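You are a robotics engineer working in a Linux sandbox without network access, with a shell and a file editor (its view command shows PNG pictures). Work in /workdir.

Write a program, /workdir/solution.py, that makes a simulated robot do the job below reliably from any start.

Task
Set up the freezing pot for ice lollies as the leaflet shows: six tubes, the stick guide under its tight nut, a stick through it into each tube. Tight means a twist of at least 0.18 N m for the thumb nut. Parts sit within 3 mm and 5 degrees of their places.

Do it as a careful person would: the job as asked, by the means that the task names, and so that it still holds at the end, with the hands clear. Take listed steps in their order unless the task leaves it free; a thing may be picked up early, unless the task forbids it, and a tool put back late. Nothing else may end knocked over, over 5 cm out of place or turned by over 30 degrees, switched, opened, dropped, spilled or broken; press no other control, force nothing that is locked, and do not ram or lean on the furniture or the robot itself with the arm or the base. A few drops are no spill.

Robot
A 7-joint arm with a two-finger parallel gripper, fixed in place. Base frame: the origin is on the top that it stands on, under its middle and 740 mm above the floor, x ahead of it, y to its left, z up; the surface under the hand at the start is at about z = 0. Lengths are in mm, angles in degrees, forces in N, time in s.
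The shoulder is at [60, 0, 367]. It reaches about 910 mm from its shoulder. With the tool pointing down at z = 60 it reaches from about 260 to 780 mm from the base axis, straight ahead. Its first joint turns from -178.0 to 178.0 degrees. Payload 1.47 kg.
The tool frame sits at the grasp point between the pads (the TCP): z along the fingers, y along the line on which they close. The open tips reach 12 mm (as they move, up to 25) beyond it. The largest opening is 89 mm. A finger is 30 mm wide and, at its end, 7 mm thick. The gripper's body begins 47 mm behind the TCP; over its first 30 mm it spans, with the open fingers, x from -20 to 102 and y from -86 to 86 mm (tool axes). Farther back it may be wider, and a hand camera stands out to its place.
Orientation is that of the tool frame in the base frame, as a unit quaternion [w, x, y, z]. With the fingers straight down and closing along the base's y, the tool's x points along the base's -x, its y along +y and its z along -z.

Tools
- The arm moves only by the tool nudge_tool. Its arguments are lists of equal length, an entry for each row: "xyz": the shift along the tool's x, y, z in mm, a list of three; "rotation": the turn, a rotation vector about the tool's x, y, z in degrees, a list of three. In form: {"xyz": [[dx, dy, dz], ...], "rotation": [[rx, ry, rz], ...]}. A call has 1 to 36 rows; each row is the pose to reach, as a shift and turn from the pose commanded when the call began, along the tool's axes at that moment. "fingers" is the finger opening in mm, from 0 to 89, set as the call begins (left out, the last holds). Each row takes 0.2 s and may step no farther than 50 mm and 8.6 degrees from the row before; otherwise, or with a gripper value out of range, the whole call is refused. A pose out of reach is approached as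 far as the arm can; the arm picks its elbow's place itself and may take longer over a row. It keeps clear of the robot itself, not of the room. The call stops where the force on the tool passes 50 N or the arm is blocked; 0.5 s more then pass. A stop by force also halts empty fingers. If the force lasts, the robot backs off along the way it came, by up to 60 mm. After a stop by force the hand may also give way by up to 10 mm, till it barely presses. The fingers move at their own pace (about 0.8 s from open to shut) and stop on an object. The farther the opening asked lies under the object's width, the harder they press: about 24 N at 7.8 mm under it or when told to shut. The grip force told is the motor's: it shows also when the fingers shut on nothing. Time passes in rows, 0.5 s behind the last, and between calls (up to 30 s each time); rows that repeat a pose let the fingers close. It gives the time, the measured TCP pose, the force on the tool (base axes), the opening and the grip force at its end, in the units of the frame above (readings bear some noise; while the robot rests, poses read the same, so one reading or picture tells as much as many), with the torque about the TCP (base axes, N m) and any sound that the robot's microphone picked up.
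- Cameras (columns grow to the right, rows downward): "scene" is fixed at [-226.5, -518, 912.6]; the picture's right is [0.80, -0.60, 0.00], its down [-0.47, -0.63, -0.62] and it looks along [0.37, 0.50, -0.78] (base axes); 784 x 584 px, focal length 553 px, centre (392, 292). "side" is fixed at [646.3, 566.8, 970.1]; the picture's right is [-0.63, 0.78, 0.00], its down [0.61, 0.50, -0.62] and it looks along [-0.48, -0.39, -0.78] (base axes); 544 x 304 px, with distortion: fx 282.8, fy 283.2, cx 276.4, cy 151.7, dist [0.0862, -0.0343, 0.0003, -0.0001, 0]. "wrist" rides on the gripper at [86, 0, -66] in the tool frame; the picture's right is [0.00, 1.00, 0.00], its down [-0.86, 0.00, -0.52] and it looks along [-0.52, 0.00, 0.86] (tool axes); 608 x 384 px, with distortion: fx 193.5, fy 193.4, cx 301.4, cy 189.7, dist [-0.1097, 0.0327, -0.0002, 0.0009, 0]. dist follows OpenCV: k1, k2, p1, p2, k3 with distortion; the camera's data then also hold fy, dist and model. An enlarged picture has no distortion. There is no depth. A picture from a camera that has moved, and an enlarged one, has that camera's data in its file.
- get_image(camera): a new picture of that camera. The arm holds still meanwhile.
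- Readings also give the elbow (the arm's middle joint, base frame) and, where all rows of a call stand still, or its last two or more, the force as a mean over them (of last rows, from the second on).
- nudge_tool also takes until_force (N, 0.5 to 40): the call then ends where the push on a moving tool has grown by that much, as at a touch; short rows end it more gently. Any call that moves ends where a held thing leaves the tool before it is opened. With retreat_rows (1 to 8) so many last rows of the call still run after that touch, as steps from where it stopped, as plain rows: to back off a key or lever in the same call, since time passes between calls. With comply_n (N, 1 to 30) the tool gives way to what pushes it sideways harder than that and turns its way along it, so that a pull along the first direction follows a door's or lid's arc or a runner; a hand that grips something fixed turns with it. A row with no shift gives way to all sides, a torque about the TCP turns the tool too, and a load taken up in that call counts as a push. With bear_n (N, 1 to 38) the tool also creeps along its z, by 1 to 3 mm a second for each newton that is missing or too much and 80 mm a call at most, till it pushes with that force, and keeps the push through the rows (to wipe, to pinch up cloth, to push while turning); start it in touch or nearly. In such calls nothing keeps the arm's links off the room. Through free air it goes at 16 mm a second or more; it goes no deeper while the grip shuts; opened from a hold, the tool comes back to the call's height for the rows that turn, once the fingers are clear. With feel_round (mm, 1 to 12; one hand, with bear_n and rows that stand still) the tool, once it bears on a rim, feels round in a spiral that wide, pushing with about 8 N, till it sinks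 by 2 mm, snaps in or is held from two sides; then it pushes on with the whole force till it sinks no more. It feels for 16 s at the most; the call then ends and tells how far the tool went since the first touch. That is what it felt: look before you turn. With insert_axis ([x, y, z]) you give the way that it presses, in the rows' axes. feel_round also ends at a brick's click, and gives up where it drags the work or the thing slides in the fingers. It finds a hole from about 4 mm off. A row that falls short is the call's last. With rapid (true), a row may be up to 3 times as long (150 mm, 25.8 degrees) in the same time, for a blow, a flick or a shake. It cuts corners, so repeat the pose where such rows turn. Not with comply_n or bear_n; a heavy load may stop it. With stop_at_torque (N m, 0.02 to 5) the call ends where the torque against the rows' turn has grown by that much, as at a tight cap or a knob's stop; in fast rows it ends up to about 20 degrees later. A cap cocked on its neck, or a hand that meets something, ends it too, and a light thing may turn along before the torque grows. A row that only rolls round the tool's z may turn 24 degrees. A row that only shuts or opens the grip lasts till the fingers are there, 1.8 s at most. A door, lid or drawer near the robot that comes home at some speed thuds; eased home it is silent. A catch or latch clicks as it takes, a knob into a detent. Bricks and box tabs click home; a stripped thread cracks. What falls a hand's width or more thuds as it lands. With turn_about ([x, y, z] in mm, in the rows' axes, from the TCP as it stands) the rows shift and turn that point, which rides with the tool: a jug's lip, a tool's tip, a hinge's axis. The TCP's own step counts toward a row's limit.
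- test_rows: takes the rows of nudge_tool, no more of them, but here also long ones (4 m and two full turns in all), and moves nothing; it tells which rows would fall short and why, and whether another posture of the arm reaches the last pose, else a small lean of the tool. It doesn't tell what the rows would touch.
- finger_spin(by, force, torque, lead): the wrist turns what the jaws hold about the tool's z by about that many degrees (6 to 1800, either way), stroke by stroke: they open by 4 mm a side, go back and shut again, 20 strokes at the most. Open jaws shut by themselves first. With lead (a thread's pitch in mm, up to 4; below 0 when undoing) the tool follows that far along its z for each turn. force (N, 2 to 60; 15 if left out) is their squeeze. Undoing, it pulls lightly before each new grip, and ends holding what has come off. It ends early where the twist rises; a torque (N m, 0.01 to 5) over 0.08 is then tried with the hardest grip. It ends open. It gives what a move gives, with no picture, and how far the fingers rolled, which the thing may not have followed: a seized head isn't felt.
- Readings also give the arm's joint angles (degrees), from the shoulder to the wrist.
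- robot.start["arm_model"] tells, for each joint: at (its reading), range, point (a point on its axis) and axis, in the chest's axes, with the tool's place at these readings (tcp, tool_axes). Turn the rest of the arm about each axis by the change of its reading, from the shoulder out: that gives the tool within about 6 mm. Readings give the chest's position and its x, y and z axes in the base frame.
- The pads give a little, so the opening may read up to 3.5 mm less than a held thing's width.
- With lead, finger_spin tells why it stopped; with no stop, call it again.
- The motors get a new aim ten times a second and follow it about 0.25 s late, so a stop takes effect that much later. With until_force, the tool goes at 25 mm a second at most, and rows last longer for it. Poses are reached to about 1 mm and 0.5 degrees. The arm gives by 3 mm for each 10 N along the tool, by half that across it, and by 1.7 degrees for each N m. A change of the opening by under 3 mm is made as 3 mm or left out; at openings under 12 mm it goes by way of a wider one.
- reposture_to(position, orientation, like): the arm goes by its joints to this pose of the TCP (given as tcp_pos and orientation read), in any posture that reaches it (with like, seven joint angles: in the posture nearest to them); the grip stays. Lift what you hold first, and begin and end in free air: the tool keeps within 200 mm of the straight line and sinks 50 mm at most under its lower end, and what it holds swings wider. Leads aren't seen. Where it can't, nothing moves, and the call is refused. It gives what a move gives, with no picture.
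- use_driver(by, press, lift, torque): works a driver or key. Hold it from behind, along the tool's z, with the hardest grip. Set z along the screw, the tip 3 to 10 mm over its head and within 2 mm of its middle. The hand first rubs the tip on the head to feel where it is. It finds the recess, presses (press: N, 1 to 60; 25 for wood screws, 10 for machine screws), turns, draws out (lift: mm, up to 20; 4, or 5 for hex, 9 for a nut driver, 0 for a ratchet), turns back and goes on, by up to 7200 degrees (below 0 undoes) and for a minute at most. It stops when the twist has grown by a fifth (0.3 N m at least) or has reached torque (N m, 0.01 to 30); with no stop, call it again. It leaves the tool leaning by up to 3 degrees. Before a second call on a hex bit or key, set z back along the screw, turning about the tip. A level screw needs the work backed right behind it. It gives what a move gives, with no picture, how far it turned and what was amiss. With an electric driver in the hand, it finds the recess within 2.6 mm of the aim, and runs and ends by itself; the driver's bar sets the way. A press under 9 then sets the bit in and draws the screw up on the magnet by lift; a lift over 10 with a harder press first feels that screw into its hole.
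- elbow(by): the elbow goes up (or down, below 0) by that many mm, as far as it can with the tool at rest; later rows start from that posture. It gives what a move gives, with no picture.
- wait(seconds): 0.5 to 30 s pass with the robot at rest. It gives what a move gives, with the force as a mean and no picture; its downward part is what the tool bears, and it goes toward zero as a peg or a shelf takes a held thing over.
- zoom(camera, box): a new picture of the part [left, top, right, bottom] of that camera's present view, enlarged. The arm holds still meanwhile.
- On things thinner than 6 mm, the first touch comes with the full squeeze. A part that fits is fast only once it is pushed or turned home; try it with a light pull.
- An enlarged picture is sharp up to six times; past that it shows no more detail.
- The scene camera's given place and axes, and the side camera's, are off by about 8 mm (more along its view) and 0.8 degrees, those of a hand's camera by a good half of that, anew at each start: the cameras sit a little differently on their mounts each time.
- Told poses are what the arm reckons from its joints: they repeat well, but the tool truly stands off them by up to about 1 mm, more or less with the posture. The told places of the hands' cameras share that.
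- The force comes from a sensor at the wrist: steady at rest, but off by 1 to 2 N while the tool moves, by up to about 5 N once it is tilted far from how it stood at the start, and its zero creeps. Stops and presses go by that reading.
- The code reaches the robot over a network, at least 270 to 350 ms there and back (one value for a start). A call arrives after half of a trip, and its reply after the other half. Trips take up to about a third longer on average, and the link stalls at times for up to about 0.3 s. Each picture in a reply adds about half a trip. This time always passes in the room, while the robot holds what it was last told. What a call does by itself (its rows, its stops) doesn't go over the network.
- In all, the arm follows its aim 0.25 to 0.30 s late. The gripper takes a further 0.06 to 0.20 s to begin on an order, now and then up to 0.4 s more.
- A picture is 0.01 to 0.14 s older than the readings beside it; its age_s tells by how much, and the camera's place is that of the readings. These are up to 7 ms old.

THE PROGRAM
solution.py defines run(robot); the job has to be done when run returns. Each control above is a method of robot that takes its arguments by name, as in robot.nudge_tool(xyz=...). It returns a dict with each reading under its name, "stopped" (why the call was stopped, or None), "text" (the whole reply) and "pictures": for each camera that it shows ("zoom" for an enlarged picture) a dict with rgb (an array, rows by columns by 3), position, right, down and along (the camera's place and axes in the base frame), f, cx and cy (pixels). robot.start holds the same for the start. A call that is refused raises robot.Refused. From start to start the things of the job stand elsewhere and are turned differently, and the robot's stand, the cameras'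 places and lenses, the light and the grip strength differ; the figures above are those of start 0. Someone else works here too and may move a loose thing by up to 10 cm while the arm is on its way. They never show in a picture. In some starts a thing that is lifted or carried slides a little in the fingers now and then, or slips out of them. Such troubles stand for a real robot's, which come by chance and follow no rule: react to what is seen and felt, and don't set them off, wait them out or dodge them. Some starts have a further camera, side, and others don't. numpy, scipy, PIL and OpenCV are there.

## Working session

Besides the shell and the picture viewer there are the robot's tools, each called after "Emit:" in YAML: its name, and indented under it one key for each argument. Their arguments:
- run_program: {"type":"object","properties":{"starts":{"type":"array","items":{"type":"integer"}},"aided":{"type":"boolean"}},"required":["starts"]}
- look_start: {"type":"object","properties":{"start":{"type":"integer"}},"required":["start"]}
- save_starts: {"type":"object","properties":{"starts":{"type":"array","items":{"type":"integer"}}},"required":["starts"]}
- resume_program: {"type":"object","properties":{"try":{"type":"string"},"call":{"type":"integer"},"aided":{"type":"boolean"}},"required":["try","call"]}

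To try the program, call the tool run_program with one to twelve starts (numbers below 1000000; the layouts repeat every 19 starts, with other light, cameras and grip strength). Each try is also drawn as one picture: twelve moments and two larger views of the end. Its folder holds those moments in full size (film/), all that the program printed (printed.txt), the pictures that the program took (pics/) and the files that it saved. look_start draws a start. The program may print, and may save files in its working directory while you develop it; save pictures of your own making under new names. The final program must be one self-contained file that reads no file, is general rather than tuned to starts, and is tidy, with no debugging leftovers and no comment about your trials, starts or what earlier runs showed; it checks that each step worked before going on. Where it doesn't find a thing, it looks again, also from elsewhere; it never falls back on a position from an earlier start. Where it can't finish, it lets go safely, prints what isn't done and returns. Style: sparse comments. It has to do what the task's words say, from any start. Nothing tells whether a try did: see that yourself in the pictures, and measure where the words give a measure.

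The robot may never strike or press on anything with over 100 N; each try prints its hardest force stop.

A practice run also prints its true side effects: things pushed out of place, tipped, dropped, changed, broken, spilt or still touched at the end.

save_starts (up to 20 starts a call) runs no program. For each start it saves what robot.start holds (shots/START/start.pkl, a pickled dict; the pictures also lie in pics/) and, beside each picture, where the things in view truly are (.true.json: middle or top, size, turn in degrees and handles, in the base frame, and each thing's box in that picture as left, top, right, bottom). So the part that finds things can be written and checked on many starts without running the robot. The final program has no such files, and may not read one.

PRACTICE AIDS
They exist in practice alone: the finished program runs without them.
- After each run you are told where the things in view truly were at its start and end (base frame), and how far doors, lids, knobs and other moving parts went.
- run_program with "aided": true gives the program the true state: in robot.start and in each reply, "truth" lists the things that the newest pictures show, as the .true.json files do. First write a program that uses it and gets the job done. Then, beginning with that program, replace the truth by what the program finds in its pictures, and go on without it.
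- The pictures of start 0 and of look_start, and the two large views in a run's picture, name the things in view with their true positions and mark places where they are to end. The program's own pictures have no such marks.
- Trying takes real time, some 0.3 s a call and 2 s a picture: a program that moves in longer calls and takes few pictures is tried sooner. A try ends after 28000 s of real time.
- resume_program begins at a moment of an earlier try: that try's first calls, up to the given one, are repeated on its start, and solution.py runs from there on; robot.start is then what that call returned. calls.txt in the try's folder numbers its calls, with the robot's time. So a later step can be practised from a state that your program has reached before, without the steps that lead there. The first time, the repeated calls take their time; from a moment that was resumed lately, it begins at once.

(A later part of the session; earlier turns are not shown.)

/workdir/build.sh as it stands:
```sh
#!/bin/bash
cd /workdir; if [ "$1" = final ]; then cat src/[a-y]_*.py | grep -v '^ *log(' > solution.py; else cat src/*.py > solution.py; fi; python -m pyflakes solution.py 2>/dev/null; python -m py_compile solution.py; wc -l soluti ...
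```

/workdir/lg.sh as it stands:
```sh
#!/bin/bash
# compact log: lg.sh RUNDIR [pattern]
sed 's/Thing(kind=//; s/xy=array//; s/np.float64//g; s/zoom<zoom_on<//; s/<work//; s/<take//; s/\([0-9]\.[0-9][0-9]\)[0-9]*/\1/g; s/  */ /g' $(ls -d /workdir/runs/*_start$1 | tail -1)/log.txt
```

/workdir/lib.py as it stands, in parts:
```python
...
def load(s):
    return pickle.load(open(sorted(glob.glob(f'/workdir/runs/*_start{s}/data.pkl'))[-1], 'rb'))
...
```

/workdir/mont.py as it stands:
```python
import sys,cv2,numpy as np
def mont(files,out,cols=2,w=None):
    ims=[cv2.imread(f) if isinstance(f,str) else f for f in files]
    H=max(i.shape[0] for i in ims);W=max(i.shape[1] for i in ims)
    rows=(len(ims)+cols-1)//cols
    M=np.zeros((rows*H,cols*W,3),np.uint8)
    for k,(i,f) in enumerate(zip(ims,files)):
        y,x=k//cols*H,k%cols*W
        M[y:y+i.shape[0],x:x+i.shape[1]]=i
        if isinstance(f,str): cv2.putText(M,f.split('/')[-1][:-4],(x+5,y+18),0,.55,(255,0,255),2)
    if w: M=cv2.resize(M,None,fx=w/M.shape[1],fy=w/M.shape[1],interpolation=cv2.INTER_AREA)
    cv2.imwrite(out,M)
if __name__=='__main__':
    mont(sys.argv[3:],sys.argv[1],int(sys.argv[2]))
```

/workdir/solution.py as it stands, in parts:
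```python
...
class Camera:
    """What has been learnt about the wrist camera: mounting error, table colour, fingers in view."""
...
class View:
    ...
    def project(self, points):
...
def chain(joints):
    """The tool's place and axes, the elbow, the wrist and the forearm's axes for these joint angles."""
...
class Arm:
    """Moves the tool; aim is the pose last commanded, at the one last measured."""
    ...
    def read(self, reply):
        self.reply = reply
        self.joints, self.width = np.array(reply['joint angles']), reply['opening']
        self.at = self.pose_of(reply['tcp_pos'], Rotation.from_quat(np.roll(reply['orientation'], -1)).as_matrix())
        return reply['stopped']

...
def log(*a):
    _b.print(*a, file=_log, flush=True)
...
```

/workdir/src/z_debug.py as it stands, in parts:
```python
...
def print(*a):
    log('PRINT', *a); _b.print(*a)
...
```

Emit:
run_program:
  starts: [145,146,148,149,151,142,147,133]

```text
start 145: the program ran to its end; ended at 825 s after 398 calls; force stops 0; side effects: none; picture: runs/031_start145/film.png
truly, at the start (base frame, mm): freezing pot middle [422.0, 37.0, 56.0], turned -92.0 degrees; lolly tube middle [401.0, 398.0, 38.0], turned -168.0 degrees; lolly tube middle [394.0, 171.0, 38.0], turned 141.0 degrees; lolly tube middle [461.0, 219.0, 38.0], turned -145.0 degrees; lolly tube middle [228.0, 43.0, 38.0], turned -28.0 degrees; lolly tube middle [208.0, 194.0, 38.0], turned -27.0 degrees; lolly tube middle [136.0, 438.0, 38.0], turned -29.0 degrees; stick guide middle [337.0, -191.0, 6.0], turned 135.0 degrees; bamboo stick middle [204.0, -320.0, 68.0], turned -113.0 degrees; bamboo stick middle [187.0, -361.0, 68.0], turned -113.0 degrees; bamboo stick middle [246.0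, -338.0, 68.0], turned -113.0 degrees; bamboo stick middle [228.0, -378.0, 68.0], turned -113.0 degrees; bamboo stick middle [287.0, -355.0, 68.0], turned -113.0 degrees; bamboo stick middle [270.0, -396.0, 68.0], turned -113.0 degrees; thumb nut middle [13.0, 290.0, 7.0], turned 162.0 degrees; stick block middle [237.0, -358.0, 19.0], turned -113.0 degrees
truly, at the end (base frame, mm): freezing pot middle [422.0, 37.0, 56.0], turned -92.0 degrees; lolly tube middle [469.0, 7.0, 46.0], turned 148.0 degrees; lolly tube middle [373.0, 11.0, 46.0], turned 126.0 degrees; lolly tube middle [375.0, 66.0, 46.0], turned -168.0 degrees; lolly tube middle [420.0, -20.0, 46.0], turned -72.0 degrees; lolly tube middle [425.0, 93.0, 46.0], turned -30.0 degrees; lolly tube middle [472.0, 63.0, 46.0], turned -103.0 degrees; stick guide middle [422.0, 37.0, 91.0], turned 148.0 degrees; bamboo stick middle [419.0, -19.0, 72.0], turned -66.0 degrees; bamboo stick middle [473.0, 63.0, 72.0], turned -37.0 degrees; bamboo stick middle [372.0, 10.0, 72.0], turned -46.0 degrees; bamboo stick middle [424.0, 93.0, 72.0], turned -45.0 degrees; bamboo stick middle [375.0, 67.0, 72.0], turned -58.0 degrees; bamboo stick middle [469.0, 7.0, 72.0], turned -44.0 degrees; thumb nut middle [422.0, 37.0, 104.0], turned 103.0 degrees; leaflet middle [666.0, 85.0, 133.0], turned -89.0 degrees
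Done.

start 146: the program ran to its end; ended at 1241 s after 679 calls; force stops 0; side effects: none; picture: runs/031_start146/film.png
truly, at the start (base frame, mm): freezing pot middle [319.0, 189.0, 56.0], turned 167.0 degrees; lolly tube middle [393.0, 555.0, 38.0], turned -163.0 degrees; lolly tube middle [142.0, 482.0, 38.0], turned -113.0 degrees; lolly tube middle [84.0, 606.0, 38.0], turned 153.0 degrees; lolly tube middle [419.0, 408.0, 38.0], turned -29.0 degrees; lolly tube middle [287.0, 404.0, 38.0], turned 52.0 degrees; lolly tube middle [156.0, 342.0, 38.0], turned 37.0 degrees; stick guide middle [465.0, -43.0, 6.0], turned -116.0 degrees; bamboo stick middle [203.0, -116.0, 68.0], turned -80.0 degrees; bamboo stick middle [210.0, -160.0, 68.0], turned -80.0 degrees; bamboo stick middle [247.0, -109.0, 68.0], turned -80.0 degrees; bamboo stick middle [254.0, -152.0, 68.0], turned -80.0 degrees; bamboo stick middle [291.0, -101.0, 68.0], turned -80.0 degrees; bamboo stick middle [299.0, -144.0, 68.0], turned -80.0 degrees; thumb nut middle [378.0, 630.0, 7.0], turned -144.0 degrees; stick block middle [251.0, -130.0, 19.0], turned -80.0 degrees
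truly, at the end (base frame, mm): freezing pot middle [319.0, 189.0, 56.0], turned 167.0 degrees; lolly tube middle [373.0, 177.0, 46.0], turned 152.0 degrees; lolly tube middle [302.0, 243.0, 46.0], turned -118.0 degrees; lolly tube middle [358.0, 230.0, 46.0], turned 110.0 degrees; lolly tube middle [335.0, 135.0, 46.0], turned -1.0 degrees; lolly tube middle [280.0, 149.0, 46.0], turned 25.0 degrees; lolly tube middle [265.0, 202.0, 46.0], turned -17.0 degrees; stick guide middle [319.0, 189.0, 91.0], turned -73.0 degrees; bamboo stick middle [202.0, -116.0, 68.0], turned -80.0 degrees; bamboo stick middle [210.0, -160.0, 68.0], turned -80.0 degrees; bamboo stick middle [264.0, 201.0, 72.0], turned -12.0 degrees; bamboo stick middle [254.0, -152.0, 68.0], turned -80.0 degrees; bamboo stick middle [281.0, 147.0, 72.0], turned -24.0 degrees; bamboo stick middle [299.0, -144.0, 68.0], turned -80.0 degrees; thumb nut middle [319.0, 189.0, 104.0], turned -165.0 degrees; stick block middle [250.0, -130.0, 19.0], turned -80.0 degrees
Trouble: a move did not arrive (out of reach)
Trouble: a move did not arrive (out of reach)
Trouble: a move did not arrive (out of reach)
Trouble: the arm has left its way
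Trouble: a move did not arrive (out of reach)
Trouble: a move did not arrive (out of reach)
Trouble: a move did not arrive (out of reach)
Trouble: a move did not arrive (out of reach)
Trouble: a move did not arrive (out of reach)
Trouble: a move did not arrive (out of reach)
Not done: put a stick in (4x)

start 148: the program ran to its end; ended at 877 s after 418 calls; force stops 0; side effects: none; picture: runs/031_start148/film.png
truly, at the start (base frame, mm): freezing pot middle [269.0, 185.0, 56.0], turned -86.0 degrees; lolly tube middle [305.0, 407.0, 38.0], turned 40.0 degrees; lolly tube middle [206.0, 374.0, 38.0], turned 174.0 degrees; lolly tube middle [260.0, 323.0, 38.0], turned -11.0 degrees; lolly tube middle [114.0, 443.0, 38.0], turned 115.0 degrees; lolly tube middle [412.0, 434.0, 38.0], turned 116.0 degrees; lolly tube middle [103.0, 637.0, 38.0], turned 145.0 degrees; stick guide middle [189.0, -33.0, 6.0], turned -88.0 degrees; bamboo stick middle [203.0, -201.0, 68.0], turned -63.0 degrees; bamboo stick middle [223.0, -240.0, 68.0], turned -63.0 degrees; bamboo stick middle [243.0, -180.0, 68.0], turned -63.0 degrees; bamboo stick middle [263.0, -219.0, 68.0], turned -63.0 degrees; bamboo stick middle [283.0, -160.0, 68.0], turned -63.0 degrees; bamboo stick middle [303.0, -199.0, 68.0], turned -63.0 degrees; thumb nut middle [133.0, 360.0, 7.0], turned 65.0 degrees; stick block middle [253.0, -200.0, 19.0], turned -63.0 degrees
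truly, at the end (base frame, mm): freezing pot middle [269.0, 185.0, 56.0], turned -86.0 degrees; lolly tube middle [219.0, 210.0, 46.0], turned -14.0 degrees; lolly tube middle [273.0, 130.0, 46.0], turned 166.0 degrees; lolly tube middle [223.0, 154.0, 46.0], turned -31.0 degrees; lolly tube middle [265.0, 241.0, 46.0], turned 98.0 degrees; lolly tube middle [319.0, 161.0, 46.0], turned 69.0 degrees; lolly tube middle [315.0, 216.0, 46.0], turned 108.0 degrees; stick guide middle [269.0, 185.0, 91.0], turned -26.0 degrees; bamboo stick middle [319.0, 160.0, 72.0], turned 9.0 degrees; bamboo stick middle [316.0, 216.0, 72.0], turned 29.0 degrees; bamboo stick middle [272.0, 130.0, 72.0], turned 3.0 degrees; bamboo stick middle [265.0, 240.0, 72.0], turned 23.0 degrees; bamboo stick middle [222.0, 154.0, 72.0], turned 4.0 degrees; bamboo stick middle [219.0, 210.0, 72.0], turned 24.0 degrees; thumb nut middle [269.0, 185.0, 104.0], turned 23.0 degrees; leaflet middle [587.0, 298.0, 133.0], turned -94.0 degrees
Done.

start 149: the program ran to its end; ended at 776 s after 392 calls; force stops 0; side effects: none; picture: runs/031_start149/film.png
truly, at the start (base frame, mm): freezing pot middle [482.0, -74.0, 56.0], turned -142.0 degrees; lolly tube middle [578.0, 417.0, 38.0], turned -49.0 degrees; lolly tube middle [414.0, 159.0, 38.0], turned -171.0 degrees; lolly tube middle [762.0, 73.0, 38.0], turned -51.0 degrees; lolly tube middle [353.0, 8.0, 38.0], turned -21.0 degrees; lolly tube middle [758.0, 202.0, 38.0], turned -15.0 degrees; lolly tube middle [577.0, 164.0, 38.0], turned -61.0 degrees; stick guide middle [309.0, -219.0, 6.0], turned -125.0 degrees; bamboo stick middle [86.0, -170.0, 68.0], turned -157.0 degrees; bamboo stick middle [45.0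, -187.0, 68.0], turned -157.0 degrees; bamboo stick middle [103.0, -211.0, 68.0], turned -157.0 degrees; bamboo stick middle [62.0, -228.0, 68.0], turned -157.0 degrees; bamboo stick middle [120.0, -253.0, 68.0], turned -157.0 degrees; bamboo stick middle [80.0, -270.0, 68.0], turned -157.0 degrees; thumb nut middle [302.0, 166.0, 7.0], turned 24.0 degrees; leaflet middle [587.0, -310.0, 133.0], turned -130.0 degrees
truly, at the end (base frame, mm): freezing pot middle [482.0, -74.0, 56.0], turned -142.0 degrees; lolly tube middle [534.0, -96.0, 46.0], turned -99.0 degrees; lolly tube middle [437.0, -108.0, 46.0], turned 177.0 degrees; lolly tube middle [489.0, -130.0, 46.0], turned -100.0 degrees; lolly tube middle [431.0, -52.0, 46.0], turned -30.0 degrees; lolly tube middle [528.0, -40.0, 46.0], turned -15.0 degrees; lolly tube middle [476.0, -18.0, 46.0], turned -122.0 degrees; stick guide middle [482.0, -73.0, 91.0], turned -144.0 degrees; bamboo stick middle [86.0, -170.0, 68.0], turned -157.0 degrees; bamboo stick middle [45.0, -187.0, 68.0], turned -157.0 degrees; bamboo stick middle [430.0, -51.0, 72.0], turned -87.0 degrees; bamboo stick middle [62.0, -228.0, 68.0], turned -157.0 degrees; bamboo stick middle [437.0, -107.0, 72.0], turned -97.0 degrees; bamboo stick middle [80.0, -270.0, 68.0], turned -157.0 degrees; thumb nut middle [482.0, -74.0, 104.0], turned -24.0 degrees; stick block middle [83.0, -220.0, 19.0], turned -157.0 degrees
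Trouble: a move did not arrive (out of reach)
Trouble: the arm has left its way
Trouble: there is no clear way
Trouble: there is no clear way
Trouble: there is no clear way
Trouble: there is no clear way
Trouble: there is no clear way
Trouble: there is no clear way
Trouble: there is no clear way
Trouble: there is no clear way
Not done: put a stick in (4x)

start 151: the program ran to its end; ended at 903 s after 429 calls; force stops 0; side effects: none; picture: runs/031_start151/film.png
truly, at the start (base frame, mm): freezing pot middle [402.0, 38.0, 56.0], turned -63.0 degrees; lolly tube middle [546.0, 280.0, 38.0], turned -6.0 degrees; lolly tube middle [617.0, -36.0, 38.0], turned 100.0 degrees; lolly tube middle [384.0, 250.0, 38.0], turned -149.0 degrees; lolly tube middle [563.0, 112.0, 38.0], turned 106.0 degrees; lolly tube middle [536.0, -121.0, 38.0], turned 2.0 degrees; lolly tube middle [460.0, 325.0, 38.0], turned 46.0 degrees; stick guide middle [352.0, -246.0, 6.0], turned 155.0 degrees; bamboo stick middle [192.0, -263.0, 68.0], turned -150.0 degrees; bamboo stick middle [154.0, -285.0, 68.0], turned -150.0 degrees; bamboo stick middle [215.0, -301.0, 68.0], turned -150.0 degrees; bamboo stick middle [177.0, -324.0, 68.0], turned -150.0 degrees; bamboo stick middle [238.0, -340.0, 68.0], turned -150.0 degrees; bamboo stick middle [200.0, -362.0, 68.0], turned -150.0 degrees; thumb nut middle [499.0, -75.0, 7.0], turned -49.0 degrees; leaflet middle [713.0, -223.0, 133.0], turned -139.0 degrees
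truly, at the end (base frame, mm): freezing pot middle [402.0, 37.0, 56.0], turned -63.0 degrees; lolly tube middle [432.0, 84.0, 46.0], turned -11.0 degrees; lolly tube middle [427.0, -12.0, 46.0], turned 74.0 degrees; lolly tube middle [377.0, 86.0, 46.0], turned 147.0 degrees; lolly tube middle [345.0, 40.0, 46.0], turned 103.0 degrees; lolly tube middle [372.0, -10.0, 46.0], turned 39.0 degrees; lolly tube middle [458.0, 34.0, 46.0], turned 13.0 degrees; stick guide middle [402.0, 37.0, 91.0], turned 177.0 degrees; bamboo stick middle [346.0, 40.0, 72.0], turned -83.0 degrees; bamboo stick middle [376.0, 87.0, 72.0], turned -72.0 degrees; bamboo stick middle [371.0, -10.0, 72.0], turned -102.0 degrees; bamboo stick middle [432.0, 83.0, 72.0], turned -72.0 degrees; bamboo stick middle [427.0, -13.0, 72.0], turned -103.0 degrees; bamboo stick middle [457.0, 34.0, 72.0], turned -72.0 degrees; thumb nut middle [402.0, 37.0, 104.0], turned -44.0 degrees; stick block middle [196.0, -313.0, 19.0], turned -149.0 degrees
Trouble: the fingers missed the guide
Done.

start 142: the program ran to its end; ended at 825 s after 410 calls; force stops 0; side effects: none; picture: runs/031_start142/film.png
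truly, at the start (base frame, mm): freezing pot middle [441.0, -64.0, 56.0], turned -26.0 degrees; lolly tube middle [431.0, 306.0, 38.0], turned -142.0 degrees; lolly tube middle [411.0, 364.0, 38.0], turned -90.0 degrees; lolly tube middle [508.0, 158.0, 38.0], turned -114.0 degrees; lolly tube middle [405.0, 209.0, 38.0], turned 42.0 degrees; lolly tube middle [451.0, 176.0, 38.0], turned -173.0 degrees; lolly tube middle [489.0, 275.0, 38.0], turned -161.0 degrees; stick guide middle [281.0, 156.0, 6.0], turned -25.0 degrees; bamboo stick middle [205.0, -226.0, 68.0], turned -107.0 degrees; bamboo stick middle [192.0, -268.0, 68.0], turned -107.0 degrees; bamboo stick middle [248.0, -239.0, 68.0], turned -107.0 degrees; bamboo stick middle [235.0, -281.0, 68.0], turned -107.0 degrees; bamboo stick middle [291.0, -252.0, 68.0], turned -107.0 degrees; bamboo stick middle [279.0, -294.0, 68.0], turned -107.0 degrees; thumb nut middle [730.0, 250.0, 7.0], turned 55.0 degrees; leaflet middle [650.0, -207.0, 133.0], turned -139.0 degrees
truly, at the end (base frame, mm): freezing pot middle [441.0, -64.0, 56.0], turned -26.0 degrees; lolly tube middle [488.0, -33.0, 46.0], turned 168.0 degrees; lolly tube middle [491.0, -89.0, 46.0], turned -142.0 degrees; lolly tube middle [391.0, -41.0, 46.0], turned -144.0 degrees; lolly tube middle [438.0, -9.0, 46.0], turned 63.0 degrees; lolly tube middle [394.0, -96.0, 46.0], turned -178.0 degrees; lolly tube middle [445.0, -120.0, 46.0], turned 114.0 degrees; stick guide middle [441.0, -65.0, 91.0], turned -87.0 degrees; bamboo stick middle [445.0, -121.0, 72.0], turned -78.0 degrees; bamboo stick middle [491.0, -91.0, 72.0], turned -56.0 degrees; bamboo stick middle [393.0, -96.0, 72.0], turned -63.0 degrees; bamboo stick middle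 [488.0, -34.0, 72.0], turned -59.0 degrees; bamboo stick middle [390.0, -40.0, 72.0], turned -81.0 degrees; bamboo stick middle [437.0, -9.0, 72.0], turned -64.0 degrees; thumb nut middle [441.0, -64.0, 104.0], turned 42.0 degrees; leaflet middle [650.0, -207.0, 133.0], turned -139.0 degrees
Done.

start 147: the program ran to its end; ended at 1137 s after 504 calls; force stops 0; side effects: none; picture: runs/031_start147/film.png
truly, at the start (base frame, mm): freezing pot middle [260.0, 80.0, 56.0], turned 142.0 degrees; lolly tube middle [372.0, 355.0, 38.0], turned 8.0 degrees; lolly tube middle [710.0, 330.0, 38.0], turned 157.0 degrees; lolly tube middle [525.0, 95.0, 38.0], turned 168.0 degrees; lolly tube middle [470.0, 115.0, 38.0], turned -153.0 degrees; lolly tube middle [427.0, 21.0, 38.0], turned -180.0 degrees; lolly tube middle [290.0, -101.0, 38.0], turned 83.0 degrees; stick guide middle [210.0, -208.0, 6.0], turned -123.0 degrees; bamboo stick middle [47.0, -328.0, 68.0], turned -121.0 degrees; bamboo stick middle [24.0, -366.0, 68.0], turned -121.0 degrees; bamboo stick middle [85.0, -352.0, 68.0], turned -121.0 degrees; bamboo stick middle [62.0, -389.0, 68.0], turned -121.0 degrees; bamboo stick middle [124.0, -375.0, 68.0], turned -121.0 degrees; bamboo stick middle [101.0, -413.0, 68.0], turned -121.0 degrees; thumb nut middle [394.0, -85.0, 7.0], turned 157.0 degrees; leaflet middle [484.0, -291.0, 133.0], turned -129.0 degrees
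truly, at the end (base frame, mm): freezing pot middle [260.0, 79.0, 56.0], turned 143.0 degrees; lolly tube middle [303.0, 44.0, 46.0], turned -37.0 degrees; lolly tube middle [311.0, 100.0, 46.0], turned 153.0 degrees; lolly tube middle [267.0, 133.0, 46.0], turned -156.0 degrees; lolly tube middle [251.0, 23.0, 46.0], turned -40.0 degrees; lolly tube middle [208.0, 56.0, 46.0], turned -115.0 degrees; lolly tube middle [215.0, 112.0, 46.0], turned 7.0 degrees; stick guide middle [260.0, 79.0, 91.0], turned -39.0 degrees; bamboo stick middle [207.0, 57.0, 72.0], turned -140.0 degrees; bamboo stick middle [268.0, 134.0, 72.0], turned 5.0 degrees; bamboo stick middle [216.0, 113.0, 72.0], turned -110.0 degrees; bamboo stick middle [302.0, 43.0, 72.0], turned -46.0 degrees; bamboo stick middle [251.0, 22.0, 72.0], turned -141.0 degrees; bamboo stick middle [312.0, 98.0, 72.0], turned -24.0 degrees; thumb nut middle [260.0, 79.0, 104.0], turned 173.0 degrees; leaflet middle [484.0, -291.0, 133.0], turned -129.0 degrees
Trouble: a move did not arrive (stopped in row 6: the held thing left the tool; the commanded pose is now the measured one)
Done.

start 133: the program ran to its end; ended at 953 s after 446 calls; force stops 0; side effects: none; picture: runs/031_start133/film.png
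truly, at the start (base frame, mm): freezing pot middle [393.0, 31.0, 56.0], turned 169.0 degrees; lolly tube middle [499.0, 285.0, 38.0], turned -112.0 degrees; lolly tube middle [215.0, 125.0, 38.0], turned 127.0 degrees; lolly tube middle [168.0, 536.0, 38.0], turned 52.0 degrees; lolly tube middle [292.0, 226.0, 38.0], turned -58.0 degrees; lolly tube middle [104.0, 332.0, 13.0], turned 80.0 degrees; lolly tube middle [347.0, 198.0, 38.0], turned 94.0 degrees; stick guide middle [424.0, -226.0, 6.0], turned 90.0 degrees; bamboo stick middle [211.0, -402.0, 68.0], turned -96.0 degrees; bamboo stick middle [207.0, -446.0, 68.0], turned -96.0 degrees; bamboo stick middle [256.0, -407.0, 68.0], turned -96.0 degrees; bamboo stick middle [252.0, -450.0, 68.0], turned -96.0 degrees; bamboo stick middle [301.0, -411.0, 68.0], turned -96.0 degrees; bamboo stick middle [297.0, -455.0, 68.0], turned -96.0 degrees; thumb nut middle [180.0, -27.0, 7.0], turned -96.0 degrees; leaflet middle [642.0, 126.0, 133.0], turned -90.0 degrees
truly, at the end (base frame, mm): freezing pot middle [393.0, 30.0, 56.0], turned 169.0 degrees; lolly tube middle [411.0, -22.0, 46.0], turned 154.0 degrees; lolly tube middle [356.0, -12.0, 46.0], turned 112.0 degrees; lolly tube middle [430.0, 73.0, 46.0], turned -1.0 degrees; lolly tube middle [375.0, 84.0, 46.0], turned -34.0 degrees; lolly tube middle [448.0, 19.0, 46.0], turned 50.0 degrees; lolly tube middle [337.0, 42.0, 46.0], turned 69.0 degrees; stick guide middle [393.0, 30.0, 91.0], turned 109.0 degrees; bamboo stick middle [374.0, 84.0, 72.0], turned -14.0 degrees; bamboo stick middle [448.0, 19.0, 72.0], turned -18.0 degrees; bamboo stick middle [355.0, -12.0, 72.0], turned -56.0 degrees; bamboo stick middle [429.0, 72.0, 72.0], turned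 -33.0 degrees; bamboo stick middle [337.0, 41.0, 72.0], turned -34.0 degrees; bamboo stick middle [410.0, -22.0, 72.0], turned -52.0 degrees; thumb nut middle [393.0, 30.0, 104.0], turned -90.0 degrees; leaflet middle [642.0, 126.0, 133.0], turned -90.0 degrees
Done.
```

```bash
cd /workdir; for s in 146 149; do echo "== $s"; ./lg.sh $s | grep -B14 -A6 -m1 "PRINT" | cut -c1-270; done
```

```text
== 146
insert stick 3 [264.65 201.87] 0.2 True
#316 623s grip<let_go<insert<fit_stick [265.2,201.6,132.8,36.0,-0.4,0.1] F[-0.4,-0.2,-0.6] T0.0 w18.9 [42,-9,2,166,1,23,8] 
#317 625s move<let_go<insert<fit_stick [265.0,201.4,232.4,36.0,-0.3,0.1] F[-0.6,0.1,-0.5] T-0.01 w18.9 [42,-29,2,160,2,49,7] 
#318 626s swing<travel<look_at_pot<fit_stick [273.6,157.5,220.3,36.0,0.2,0.2] F[-0.6,-0.4,-0.4] T-0.02 w18.9 [36,-33,0,166,0,47,0] 
#319 pic54 look_at_pot<fit_stick []
covered 'pot', ([319.26, 188.89]), yaw=(-13.57), z=0.0, slope=0.0, doubtful=False) 0.75 1.0 0.0 [0. 0. 0. 1. 1. 0.]
#320 630s swing<travel<hover<pick [326.4,195.9,219.8,36.0,0.1,-0.0] F[-0.6,-0.3,-0.9] T-0.01 w18.9 [36,-17,1,154,0,43,0] 
#321 633s swing<travel<hover<pick [389.5,-9.3,224.3,63.1,1.9,4.6] F[0.0,-0.2,0.2] T-0.02 w18.9 [-3,-16,0,151,5,48,-70] 
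#322 635s swing<travel<hover<pick [315.8,-208.8,229.8,89.7,10.1,0.1] F[-0.4,-0.2,-0.5] T-0.02 w18.9 [-41,-13,-3,147,8,54,-138] 
REFUSED [ -68.59 -53.88 23. 170.64 25.35 71.67 -156.25]
#324 637s move<swing<travel<hover [291.3,-177.3,244.6,91.2,11.4,-1.8] F[-0.5,-0.2,0.0] T-0.02 w18.9 [-40,-24,-4,153,9,57,-140] 
#325 638s move<swing<travel<hover [264.2,-151.2,250.1,92.1,11.3,-2.5] F[0.0,0.2,-0.1] T0.0 w18.9 [-40,-34,-4,160,9,61,-140] 
#326 639s move<swing<travel<hover [235.8,-130.7,244.6,92.0,10.8,-1.8] F[-0.4,-0.4,0.0] T-0.03 w18.9 [-42,-42,-3,166,8,64,-140] 
#327 640s move<swing<travel<hover [236.1,-130.9,244.6,92.0,11.0,-1.7] F[-0.3,-0.1,0.1] T-0.03 w18.9 [-42,-42,-3,165,8,64,-140] [('out of reach,approached as far as the arm can',"row 1 (row 1: the arm would meet the robot's body; short by 37.0 mm and 2.0 degrees)")]
PRINT Trouble: a move did not arrive (out of reach)

#328 641s grip<back_off [236.1,-130.8,244.6,92.0,11.0,-1.7] F[-0.5,-0.3,-0.1] T-0.03 w32.0 [-42,-42,-3,165,8,64,-140] 
#329 642s back_off [234.7,-130.9,259.6,92.0,11.0,-1.7] F[-0.3,-0.5,-0.5] T-0.01 w32.0 [-56,-45,11,163,17,69,-148] 
#330 644s grip<overview<survey [234.9,-131.0,259.6,92.0,11.0,-1.7] F[-0.4,-0.2,-0.4] T-0.01 w88.8 [-56,-44,10,163,17,69,-148] 
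#331 645s swing<travel<overview<survey [324.9,-198.0,349.9,91.9,11.2,0.1] F[-0.4,-0.2,-0.1] T-0.02 w88.8 [-43,-22,1,133,8,76,-137] 
#332 649s swing<travel<overview<survey [409.5,-12.4,350.2,-1.9,12.2,-0.3] F[-0.4,-0.3,-0.5] T-0.01 w88.8 [-2,-34,0,148,0,55,0] 
== 149
False
#320 665s move<insert<fit_stick [436.8,-106.7,251.9,-9.9,-0.0,0.0] F[-0.4,-0.2,-0.1] T-0.01 w5.9 [-12,-9,-4,140,-1,49,-5] 
#321 672s feel<insert<fit_stick [437.9,-107.0,131.7,-9.8,0.1,0.0] F[-0.4,-0.1,0.5] T-0.01 w5.9 [-12,8,-4,145,1,27,-7] stopped in row 32: the force on the tool changed by as much 
insert stick 4 [ 437.38 -106.8 ] -0.1 True
#322 674s grip<let_go<insert<fit_stick [437.9,-107.0,131.6,-9.9,0.1,0.0] F[-0.2,-0.1,0.0] T-0.01 w18.7 [-12,8,-4,145,1,27,-7] 
#323 676s move<let_go<insert<fit_stick [437.9,-106.8,232.0,-9.9,0.1,0.0] F[-0.2,-0.3,-0.2] T-0.01 w18.7 [-12,-7,-4,141,-1,45,-5] 
#324 677s swing<travel<look_at_pot<fit_stick [428.0,-62.3,219.8,-9.8,0.1,-0.1] F[-0.3,-0.2,-0.2] T-0.01 w18.7 [-9,-9,0,146,0,43,0] 
#325 pic54 look_at_pot<fit_stick []
covered 'pot', ([482.62, -74.06]), yaw=(-24.00), z=0.0, slope=0.0, doubtful=False) 0.69 1.0 0.0 [0. 0. 0. 0.98 1. 0. ]
#326 681s swing<travel<hover<pick [249.5,-191.5,241.5,-44.6,-4.8,0.4] F[-0.6,-0.1,-0.3] T-0.01 w18.7 [-45,-30,0,159,0,56,-1] 
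REFUSED [-80.92 -51.03 0. 171.3 -0.17 69.73 -0.84]
#328 683s move<swing<travel<hover [202.6,-197.6,241.2,-53.6,-6.0,0.1] F[-0.3,0.0,-0.4] T-0.02 w18.7 [-51,-36,-4,162,-2,60,1] 
#329 684s move<swing<travel<hover [158.9,-195.0,238.6,-62.7,-7.4,0.0] F[-0.4,-0.2,-0.1] T-0.03 w18.7 [-57,-41,-7,165,-5,63,4] 
#330 685s move<swing<travel<hover [151.9,-193.6,239.1,-64.1,-7.4,-0.0] F[-0.4,0.0,-0.3] T-0.02 w18.7 [-58,-42,-7,166,-5,64,4] [('out of reach,approached as far as the arm can',"row 1 (row 1: the arm would meet the robot's body; short by 13.0 mm and 3.0 degrees)")]
PRINT Trouble: a move did not arrive (out of reach)

#331 687s grip<back_off [152.0,-193.6,239.0,-64.1,-7.4,-0.0] F[-0.5,-0.1,-0.2] T-0.03 w31.9 [-58,-42,-7,166,-5,64,4] 
#332 688s back_off [151.9,-193.5,239.8,-64.1,-7.4,-0.0] F[-0.2,-0.1,-0.1] T-0.01 w31.9 [-58,-42,-7,166,-5,64,4] [('out of reach,approached as far as the arm can',"row 1 (row 1: the arm would meet the robot's body; short by 9.0 mm and 0.0 degrees)")]
#333 690s grip<overview<survey [151.9,-193.5,239.7,-64.1,-7.4,-0.0] F[-0.4,-0.2,-0.1] T-0.01 w88.9 [-58,-42,-7,166,-5,64,4] 
#334 691s swing<travel<overview<survey [201.7,-298.6,349.7,-64.1,-7.7,-0.2] F[-0.3,0.0,-0.3] T-0.01 w88.9 [-66,-22,1,133,0,76,-1] 
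#335 693s swing<travel<overview<survey [344.8,-187.0,348.1,-32.9,2.2,-0.1] F[-0.5,0.0,-0.1] T-0.01 w88.9 [-34,-28,1,140,0,65,-1] 
```

```bash
cd /workdir && grep -h REFUSED runs/031_start146/log.txt runs/031_start149/log.txt | sort | uniq -c; ./lg.sh 149 | grep -A12 -m2 "REFUSED" | tail -13 | cut -c1-250; cat > dev/probe.py <<'EOF'


def _run(robot):
    arm = Arm(robot)
    def go(j):
        j = np.array(j, float); p, axes = chain(j)[:2]
        try:
            arm.read(robot.reposture_to(position=p.tolist(), orientation=np.roll(Rotation.from_matrix(axes).as_quat(), 1).tolist(), like=j.tolist()))
            log('OK  ', j, p.round(), chain(j)[2].round(), '->', arm.joints); return True
        except robot.Refused as e:
            log('NO  ', j, p.round(), chain(j)[2].round(), str(e)[:400]); return False
    go([-45, -20, 0, 140, 0, 50, 0])
    go([-45, -30, 0, 159, 0, 56, -1])
    go([-80.92, -51.03, 0, 171.3, -0.17, 69.73, -0.84])
    go([-81, -25, 0, 155, 0, 50, 0])
    go([-80.92, -51.03, 0, 171.3, -0.17, 69.73, -0.84])
    for j1 in (-100, -80, -70, -60, -50, -40, -30, -20, 0, 40):
        go([j1, -20, 0, 150, 0, 50, 0])
        for j2 in (-34, -38, -42, -46, -50, -54, -58, -64):
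            if not go([j1, j2, 0, 150, 0, 30 - j2, 0]): break
        go([j1, -20, 0, 150, 0, 50, 0])
EOF
./build.sh && cat dev/probe.py >> solution.py
```

```text
      1 REFUSED [ -68.59  -53.88   23.    170.64   25.35   71.67 -156.25]
      1 REFUSED [ -68.6   -54.1    22.88  170.74   25.27   71.79 -156.31]
      1 REFUSED [ -68.64  -54.07   22.9   170.73   25.27   71.78 -156.34]
      1 REFUSED [ -68.65  -54.03   22.92  170.71   25.28   71.76 -156.34]
      1 REFUSED [ -68.66  -54.06   22.91  170.72   25.27   71.78 -156.35]
      1 REFUSED [ -68.68  -54.05   22.91  170.72   25.27   71.78 -156.38]
      1 REFUSED [ -68.68  -54.1    22.88  170.74   25.25   71.8  -156.39]
      1 REFUSED [ -68.69  -54.06   22.9   170.73   25.26   71.78 -156.38]
      1 REFUSED [ -68.7   -54.03   22.92  170.71   25.27   71.76 -156.39]
      1 REFUSED [ -68.7   -54.06   22.9   170.72   25.26   71.78 -156.4 ]
      1 REFUSED [-49.53 -33.36   5.25 153.64   4.5   59.77  -3.11]
      1 REFUSED [-74.45 -36.63  -0.   166.28  -0.    50.34  -4.45]
      1 REFUSED [-76.36 -41.05   0.   161.33   0.01  59.61  -6.73]
      1 REFUSED [-78.44 -52.94   0.   166.86   0.01  66.41   1.74]
      1 REFUSED [-78.52 -49.93   0.   172.88  -0.    57.05   1.48]
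      1 REFUSED [-80.92 -50.92  -0.   171.25  -0.17  69.66  -0.85]
      1 REFUSED [-80.92 -51.03   0.   171.3   -0.17  69.73  -0.84]
REFUSED [-78.44 -52.94 0. 166.86 0.01 66.41 1.74]
#283 603s move<swing<travel<look_at_pot [104.9,-213.2,239.4,-80.2,-0.3,-0.2] F[-0.6,0.1,-0.2] T-0.02 w5.9 [-89,-51,12,171,11,60,-6] 
#284 604s move<swing<travel<look_at_pot [105.7,-213.5,250.1,-80.2,-0.3,-0.1] F[-0.4,0.1,-0.3] T-0.01 w5.9 [-89,-52,12,169,10,63,-6] 
#285 606s move<swing<travel<look_at_pot [105.6,-213.6,260.2,-80.2,-0.3,-0.1] F[-0.3,0.0,-0.3] T0.0 w5.9 [-89,-53,11,168,10,65,-6] 
#286 607s move<swing<travel<look_at_pot [103.1,-212.1,269.9,-80.2,-0.3,-0.2] F[-0.3,-0.3,-0.3] T-0.01 w5.9 [-89,-54,10,167,9,67,-6] 
REFUSED [-49.53 -33.36 5.25 153.64 4.5 59.77 -3.11]
#288 608s move<swing<travel<look_at_pot [142.7,-219.5,277.4,-70.9,-0.2,0.4] F[-0.3,-0.1,-0.3] T-0.01 w5.9 [-86,-50,15,163,13,66,-10] 
#289 610s move<swing<travel<look_at_pot [185.2,-220.9,282.7,-62.1,-0.2,0.5] F[-0.2,0.1,-0.3] T0.01 w5.9 [-80,-45,18,160,14,65,-12] 
#290 611s move<swing<travel<look_at_pot [229.1,-214.6,285.8,-53.2,-0.2,1.1] F[-0.5,-0.1,-0.2] T-0.01 w5.9 [-76,-41,22,156,17,64,-14] 
#291 612s move<swing<travel<look_at_pot [274.0,-201.1,287.3,-44.4,-0.0,1.0] F[-0.3,0.1,-0.1] T-0.01 w5.9 [-72,-37,26,153,18,62,-15] 
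#292 615s swing<travel<look_at_pot<insert<fit_stick [435.8,-64.6,270.8,-10.1,-0.0,0.3] F[-0.5,0.0,-0.2] T-0.01 w5.9 [-10,-13,0,140,0,53,0] 
#293 pic48 look_at_pot<insert<fit_stick []
covered 'pot', ([482.71, -74. ]), yaw=(-23.89), z=0.0, slope=0.0, doubtful=False) 0.64 1.0 0.0 [0. 0. 0. 0. 0. 0.]
1603 solution.py
```

Emit:
run_program:
  starts: [149]
  aided: true

```text
start 149: the program ran to its end; ended at 100 s after 75 calls; force stops 0; side effects: none; picture: runs/032_start149/film.png
truly, at the start (base frame, mm): freezing pot middle [482.0, -74.0, 56.0], turned -142.0 degrees; lolly tube middle [578.0, 417.0, 38.0], turned -49.0 degrees; lolly tube middle [414.0, 159.0, 38.0], turned -171.0 degrees; lolly tube middle [762.0, 73.0, 38.0], turned -51.0 degrees; lolly tube middle [353.0, 8.0, 38.0], turned -21.0 degrees; lolly tube middle [758.0, 202.0, 38.0], turned -15.0 degrees; lolly tube middle [577.0, 164.0, 38.0], turned -61.0 degrees; stick guide middle [309.0, -219.0, 6.0], turned -125.0 degrees; bamboo stick middle [86.0, -170.0, 68.0], turned -157.0 degrees; bamboo stick middle [45.0, -187.0, 68.0], turned -157.0 degrees; bamboo stick middle [103.0, -211.0, 68.0], turned -157.0 degrees; bamboo stick middle [62.0, -228.0, 68.0], turned -157.0 degrees; bamboo stick middle [120.0, -253.0, 68.0], turned -157.0 degrees; bamboo stick middle [80.0, -270.0, 68.0], turned -157.0 degrees; thumb nut middle [302.0, 166.0, 7.0], turned 24.0 degrees; leaflet middle [587.0, -310.0, 133.0], turned -130.0 degrees
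truly, at the end (base frame, mm): freezing pot middle [482.0, -74.0, 56.0], turned -142.0 degrees; lolly tube middle [578.0, 417.0, 38.0], turned -49.0 degrees; lolly tube middle [414.0, 159.0, 38.0], turned -171.0 degrees; lolly tube middle [762.0, 73.0, 38.0], turned -51.0 degrees; lolly tube middle [353.0, 8.0, 38.0], turned -21.0 degrees; lolly tube middle [758.0, 202.0, 38.0], turned -15.0 degrees; lolly tube middle [577.0, 164.0, 38.0], turned -61.0 degrees; stick guide middle [309.0, -219.0, 6.0], turned -125.0 degrees; bamboo stick middle [86.0, -170.0, 68.0], turned -157.0 degrees; bamboo stick middle [45.0, -187.0, 68.0], turned -157.0 degrees; bamboo stick middle [103.0, -211.0, 68.0], turned -157.0 degrees; bamboo stick middle [62.0, -228.0, 68.0], turned -157.0 degrees; bamboo stick middle [120.0, -253.0, 68.0], turned -157.0 degrees; bamboo stick middle [80.0, -270.0, 68.0], turned -157.0 degrees; thumb nut middle [302.0, 166.0, 7.0], turned 24.0 degrees; tube block middle [665.0, 269.0, 16.0], turned -135.0 degrees
```

```bash
cd /workdir && head -5 runs/032_start149/log.txt | cut -c1-50 >/dev/null; grep -E "^(OK|NO)" runs/032_start149/log.txt | sed 's/  */ /g' | awk 'NR<=5 || /^NO/ {if (prev != "" && NR>5) print prev; print; prev=""; next} {prev=$0}' | cut -c1-330; python - <<'EOF'
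import pickle
for s in (0,5,13,16,1):
    st=pickle.load(open(f'/workdir/shots/{s}/start.pkl','rb'))
    print(s, st['chest position'], st['pictures']['scene']['position'])
EOF
```

```text
OK [-45. -20. 0. 140. 0. 50. 0.] [ 344. -284. 326.] [ 24. 36. 660.] -> [-43.5 -20. -1.3 140.1 -0.8 49.9 0.6]
OK [-45. -30. 0. 159. 0. 56. -1.] [ 250. -190. 239.] [-11. 71. 647.] -> [-44.8 -29.9 -0.1 158.9 -0.2 56.1 -0.7]
NO [-80.92 -51.03 0. 171.3 -0.17 69.73 -0.84] [ 87. -170. 230.] [ 29. 192. 592.] it found no way there; nothing moved
OK [-81. -25. 0. 155. 0. 50. 0.] [ 109. -308. 247.] [ 48. 75. 655.] -> [-78.9 -24.8 -2.1 154.8 -1.3 50.1 1.1]
NO [-80.92 -51.03 0. 171.3 -0.17 69.73 -0.84] [ 87. -170. 230.] [ 29. 192. 592.] it found no way there; nothing moved
OK [-80. -34. 0. 150. 0. 64. 0.] [ 112. -293. 312.] [ 39. 118. 639.] -> [-77.9 -34.2 -1.8 150.2 -1.3 63.8 1.2]
NO [-80. -38. 0. 150. 0. 68. 0.] [ 109. -279. 327.] [ 36. 137. 630.] it found no way there; nothing moved
OK [-70. -34. 0. 150. 0. 64. 0.] [ 162. -280. 312.] [ 19. 113. 639.] -> [-70.3 -34.3 0.2 150.1 0.2 64. -0.3]
NO [-70. -38. 0. 150. 0. 68. 0.] [ 157. -266. 327.] [ 12. 131. 630.] it found no way there; nothing moved
OK [-60. -42. 0. 150. 0. 72. 0.] [ 194. -233. 341.] [-19. 136. 620.] -> [-58.9 -42.1 -1. 150.1 -0.7 71.9 0.8]
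NO [-60. -46. 0. 150. 0. 76. 0.] [ 186. -219. 354.] [-27. 151. 608.] it found no way there; nothing moved
OK [-50. -42. 0. 150. 0. 72. 0.] [ 233. -206. 341.] [-41. 120. 620.] -> [-49.7 -42.1 -0.3 150.2 -0.2 71.9 0.5]
NO [-50. -46. 0. 150. 0. 76. 0.] [ 222. -194. 354.] [-52. 134. 608.] it found no way there; nothing moved
OK [-40. -38. 0. 150. 0. 68. 0.] [ 277. -182. 327.] [-46. 89. 630.] -> [-38.9 -38. -1. 150. -0.6 67.9 0.8]
NO [-40. -42. 0. 150. 0. 72. 0.] [ 266. -173. 341.] [-60. 101. 620.] it found no way there; nothing moved
OK [-30. -38. 0. 150. 0. 68. 0.] [ 306. -142. 327.] [-60. 70. 630.] -> [-29.3 -38.2 -0.6 150.1 -0.4 67.8 0.5]
NO [-30. -42. 0. 150. 0. 72. 0.] [ 293. -134. 341.] [-76. 79. 620.] it found no way there; nothing moved
0 [-0.1, 0.2, 367.0] [-226.5 -518.   912.6]
5 [0.1, 0.1, 366.9] [578.8 570.8 853.2]
13 [0.1, -0.2, 367.0] [-196.3  830.9  883.3]
16 [-0.2, -0.0, 367.0] [-211.7 -400.2  831.4]
1 [0.0, -0.2, 366.9] [1181.3 -224.2  840.9]
```

View /workdir/start0/pics/000_side.png

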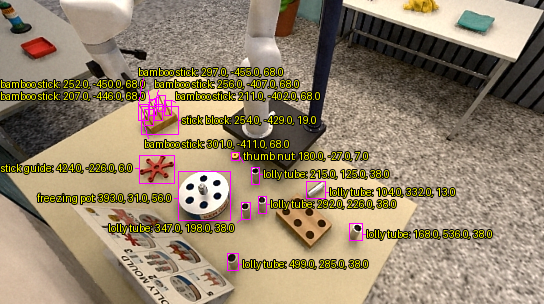

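```bash
cd /workdir && cat > t42.py <<'EOF'
from lib import *
ims=[]
for s in range(39):
    st=pickle.load(open(f'shots/{s}/start.pkl','rb'))
    for n in ('scene','side'):
        if n in st['pictures']:
            v=View(st['pictures'][n],Camera()); u=v.project(np.array([[-60,180,650.],[-60,180,100.]])); h,w=v.rgb.shape[:2]
            d=(np.array([-60,180,650.])-v.told[0])@v.told[1][:,2]
            if d>100 and 0<u[0,0]<w and 10<u[0,1]<h: print(s,n,v.told[0],u.round().tolist())
EOF
python t42.py; cat > dev/probe.py <<'EOF'


def _run(robot):
    arm = Arm(robot)
    def go(j):
        j = np.array(j, float); p, axes = chain(j)[:2]
        try:
            arm.read(robot.reposture_to(position=p.tolist(), orientation=np.roll(Rotation.from_matrix(axes).as_quat(), 1).tolist(), like=j.tolist()))
            log('OK', *j, *arm.joints); return True
        except robot.Refused as e:
            log('NO', *j); return False
    go([-45, -20, 0, 140, 0, 50, 0])
    for j3, j1s in ((0, range(-110, -14, 5)), (20, range(-20, -121, -10)), (-20, range(-100, -9, 10))):
        for j1 in j1s:
            go([j1, -20, j3, 150, 0, 50, 0])
            for j2 in (-30, -33, -36, -39, -42, -45, -48, -52, -56, -60, -66):
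                if not go([j1, j2, j3, 150, 0, 30 - j2, 0]): break
            go([j1, -20, j3, 150, 0, 50, 0])
EOF
./build.sh && cat dev/probe.py >> solution.py
```

```text
3 side [ 633.6 1535.7 1109.3] [[429.0, 40.0], [402.0, 167.0]]
5 side [ 794.1 1032.9 1403.2] [[435.0, 59.0], [396.0, 171.0]]
7 scene [-260.7 1034.9 1159.6] [[698.0, 86.0], [605.0, 377.0]]
9 side [ 903.2 1211.4 1242.7] [[420.0, 21.0], [389.0, 144.0]]
10 side [ 247.7  493.1 1326.8] [[535.0, 232.0], [421.0, 265.0]]
11 side [ 568.8 1219.7 1336.3] [[400.0, 45.0], [370.0, 163.0]]
12 scene [ 145.9  884.1 1202.5] [[626.0, 119.0], [547.0, 374.0]]
12 side [-278.2   22.8 1419.2] [[202.0, 193.0], [231.0, 242.0]]
13 side [-503.2 1293.9 1387.7] [[347.0, 60.0], [331.0, 171.0]]
14 side [ 618.9 1469.6 1126. ] [[389.0, 43.0], [369.0, 170.0]]
15 side [-326.7 1585.8 1141.6] [[371.0, 39.0], [354.0, 165.0]]
18 side [ 783.2 1435.1  990.3] [[419.0, 32.0], [395.0, 168.0]]
19 scene [ 226.7  652.8 1018. ] [[587.0, 104.0], [500.0, 324.0]]
19 side [ -266.9 -1167.4  1384.5] [[167.0, 42.0], [190.0, 152.0]]
22 scene [ 636.5 1327.3 1374.2] [[701.0, 102.0], [635.0, 323.0]]
22 side [491.7 690.5 959.6] [[505.0, 27.0], [397.0, 154.0]]
28 side [1068.2 1732.9 1346.7] [[381.0, 60.0], [366.0, 156.0]]
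29 side [ 774.6 1468.3  984.1] [[457.0, 19.0], [425.0, 158.0]]
30 side [ 456.  1284.7 1284. ] [[395.0, 46.0], [367.0, 169.0]]
32 side [-332.2 1651.1 1064. ] [[362.0, 35.0], [347.0, 163.0]]
37 side [ 601.2 1312.7 1242.5] [[434.0, 53.0], [400.0, 178.0]]
1603 solution.py
```

Emit:
run_program:
  starts: [149]
  aided: true

```text
start 149: the program ran to its end; ended at 432 s after 357 calls; force stops 0; side effects: none; picture: runs/033_start149/film.png
truly, at the start (base frame, mm): freezing pot middle [482.0, -74.0, 56.0], turned -142.0 degrees; lolly tube middle [578.0, 417.0, 38.0], turned -49.0 degrees; lolly tube middle [414.0, 159.0, 38.0], turned -171.0 degrees; lolly tube middle [762.0, 73.0, 38.0], turned -51.0 degrees; lolly tube middle [353.0, 8.0, 38.0], turned -21.0 degrees; lolly tube middle [758.0, 202.0, 38.0], turned -15.0 degrees; lolly tube middle [577.0, 164.0, 38.0], turned -61.0 degrees; stick guide middle [309.0, -219.0, 6.0], turned -125.0 degrees; bamboo stick middle [86.0, -170.0, 68.0], turned -157.0 degrees; bamboo stick middle [45.0, -187.0, 68.0], turned -157.0 degrees; bamboo stick middle [103.0, -211.0, 68.0], turned -157.0 degrees; bamboo stick middle [62.0, -228.0, 68.0], turned -157.0 degrees; bamboo stick middle [120.0, -253.0, 68.0], turned -157.0 degrees; bamboo stick middle [80.0, -270.0, 68.0], turned -157.0 degrees; thumb nut middle [302.0, 166.0, 7.0], turned 24.0 degrees; leaflet middle [587.0, -310.0, 133.0], turned -130.0 degrees
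truly, at the end (base frame, mm): freezing pot middle [482.0, -74.0, 56.0], turned -142.0 degrees; lolly tube middle [578.0, 417.0, 38.0], turned -49.0 degrees; lolly tube middle [414.0, 159.0, 38.0], turned -171.0 degrees; lolly tube middle [762.0, 73.0, 38.0], turned -51.0 degrees; lolly tube middle [353.0, 8.0, 38.0], turned -21.0 degrees; lolly tube middle [758.0, 202.0, 38.0], turned -15.0 degrees; lolly tube middle [577.0, 164.0, 38.0], turned -61.0 degrees; stick guide middle [309.0, -219.0, 6.0], turned -125.0 degrees; bamboo stick middle [86.0, -170.0, 68.0], turned -157.0 degrees; bamboo stick middle [45.0, -187.0, 68.0], turned -157.0 degrees; bamboo stick middle [103.0, -211.0, 68.0], turned -157.0 degrees; bamboo stick middle [62.0, -228.0, 68.0], turned -157.0 degrees; bamboo stick middle [120.0, -253.0, 68.0], turned -157.0 degrees; bamboo stick middle [80.0, -270.0, 68.0], turned -157.0 degrees; thumb nut middle [302.0, 166.0, 7.0], turned 24.0 degrees; leaflet middle [587.0, -310.0, 133.0], turned -130.0 degrees
```

```bash
cd /workdir && cat > t43.py <<'EOF'
from lib import *
import matplotlib
EOF
cat > t43.py <<'EOF'
from lib import *
from PIL import Image
L=[l.split() for l in open('runs/033_start149/log.txt') if l[:2] in('OK','NO')]
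R={}
for l in L:
    j=np.array(l[1:8],float)
    if j[1]==-20: 
        if l[0]=='NO': print('NO',j)
        continue
    R[j[2],j[0]]=(l[0],j[1],chain(j)[2].round().tolist())
for j3 in 0,20,-20: print(j3,' '.join(f'{k[1]:.0f}:{v[1]:.0f}{"" if v[0]=="NO" else "ok"}({v[2][0]:.0f},{v[2][1]:.0f})' for k,v in sorted(R.items()) if k[0]==j3))
ims=[]
for s,n,box in ((7,'scene',(480,0,784,440)),(12,'scene',(420,0,724,440)),(19,'scene',(380,0,684,440)),(12,'side',(120,84,272,304))):
    ims.append(np.array(Image.fromarray(pickle.load(open(f'shots/{s}/start.pkl','rb'))['pictures'][n]['rgb']).crop(box).resize((304,440))))
Image.fromarray(np.hstack(ims)).save('/tmp/mast.png')
EOF
python t43.py
```

```text
0 -110:-66ok(144,231) -105:-66ok(124,238) -100:-66ok(103,243) -95:-66ok(81,245) -90:-42(60,157) -85:-39(47,143) -80:-36(37,128) -75:-39(23,139) -70:-39(11,135) -65:-42(-6,142) -60:-45(-25,147) -55:-45(-38,139) -50:-45(-49,130) -45:-45(-60,120) -40:-42(-60,101) -35:-42(-69,90) -30:-42(-76,79) -25:-45(-94,72) -20:-66(-171,84) -15:-66ok(-178,64)
20 -120:-66ok(199,205) -110:-66ok(162,227) -100:-66ok(121,241) -90:-66ok(78,248) -80:-48(46,185) -70:-45(18,168) -60:-45(-11,158) -50:-45(-37,144) -40:-42(-51,116) -30:-39(-58,89) -20:-45(-96,76)
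-20 -100:-39(68,147) -90:-33(42,118) -80:-30(24,99) -70:-33(3,105) -60:-39(-29,118) -50:-45(-65,120) -40:-45(-84,97) -30:-48(-109,77) -20:-66ok(-179,68) -10:-66ok(-187,25)
```

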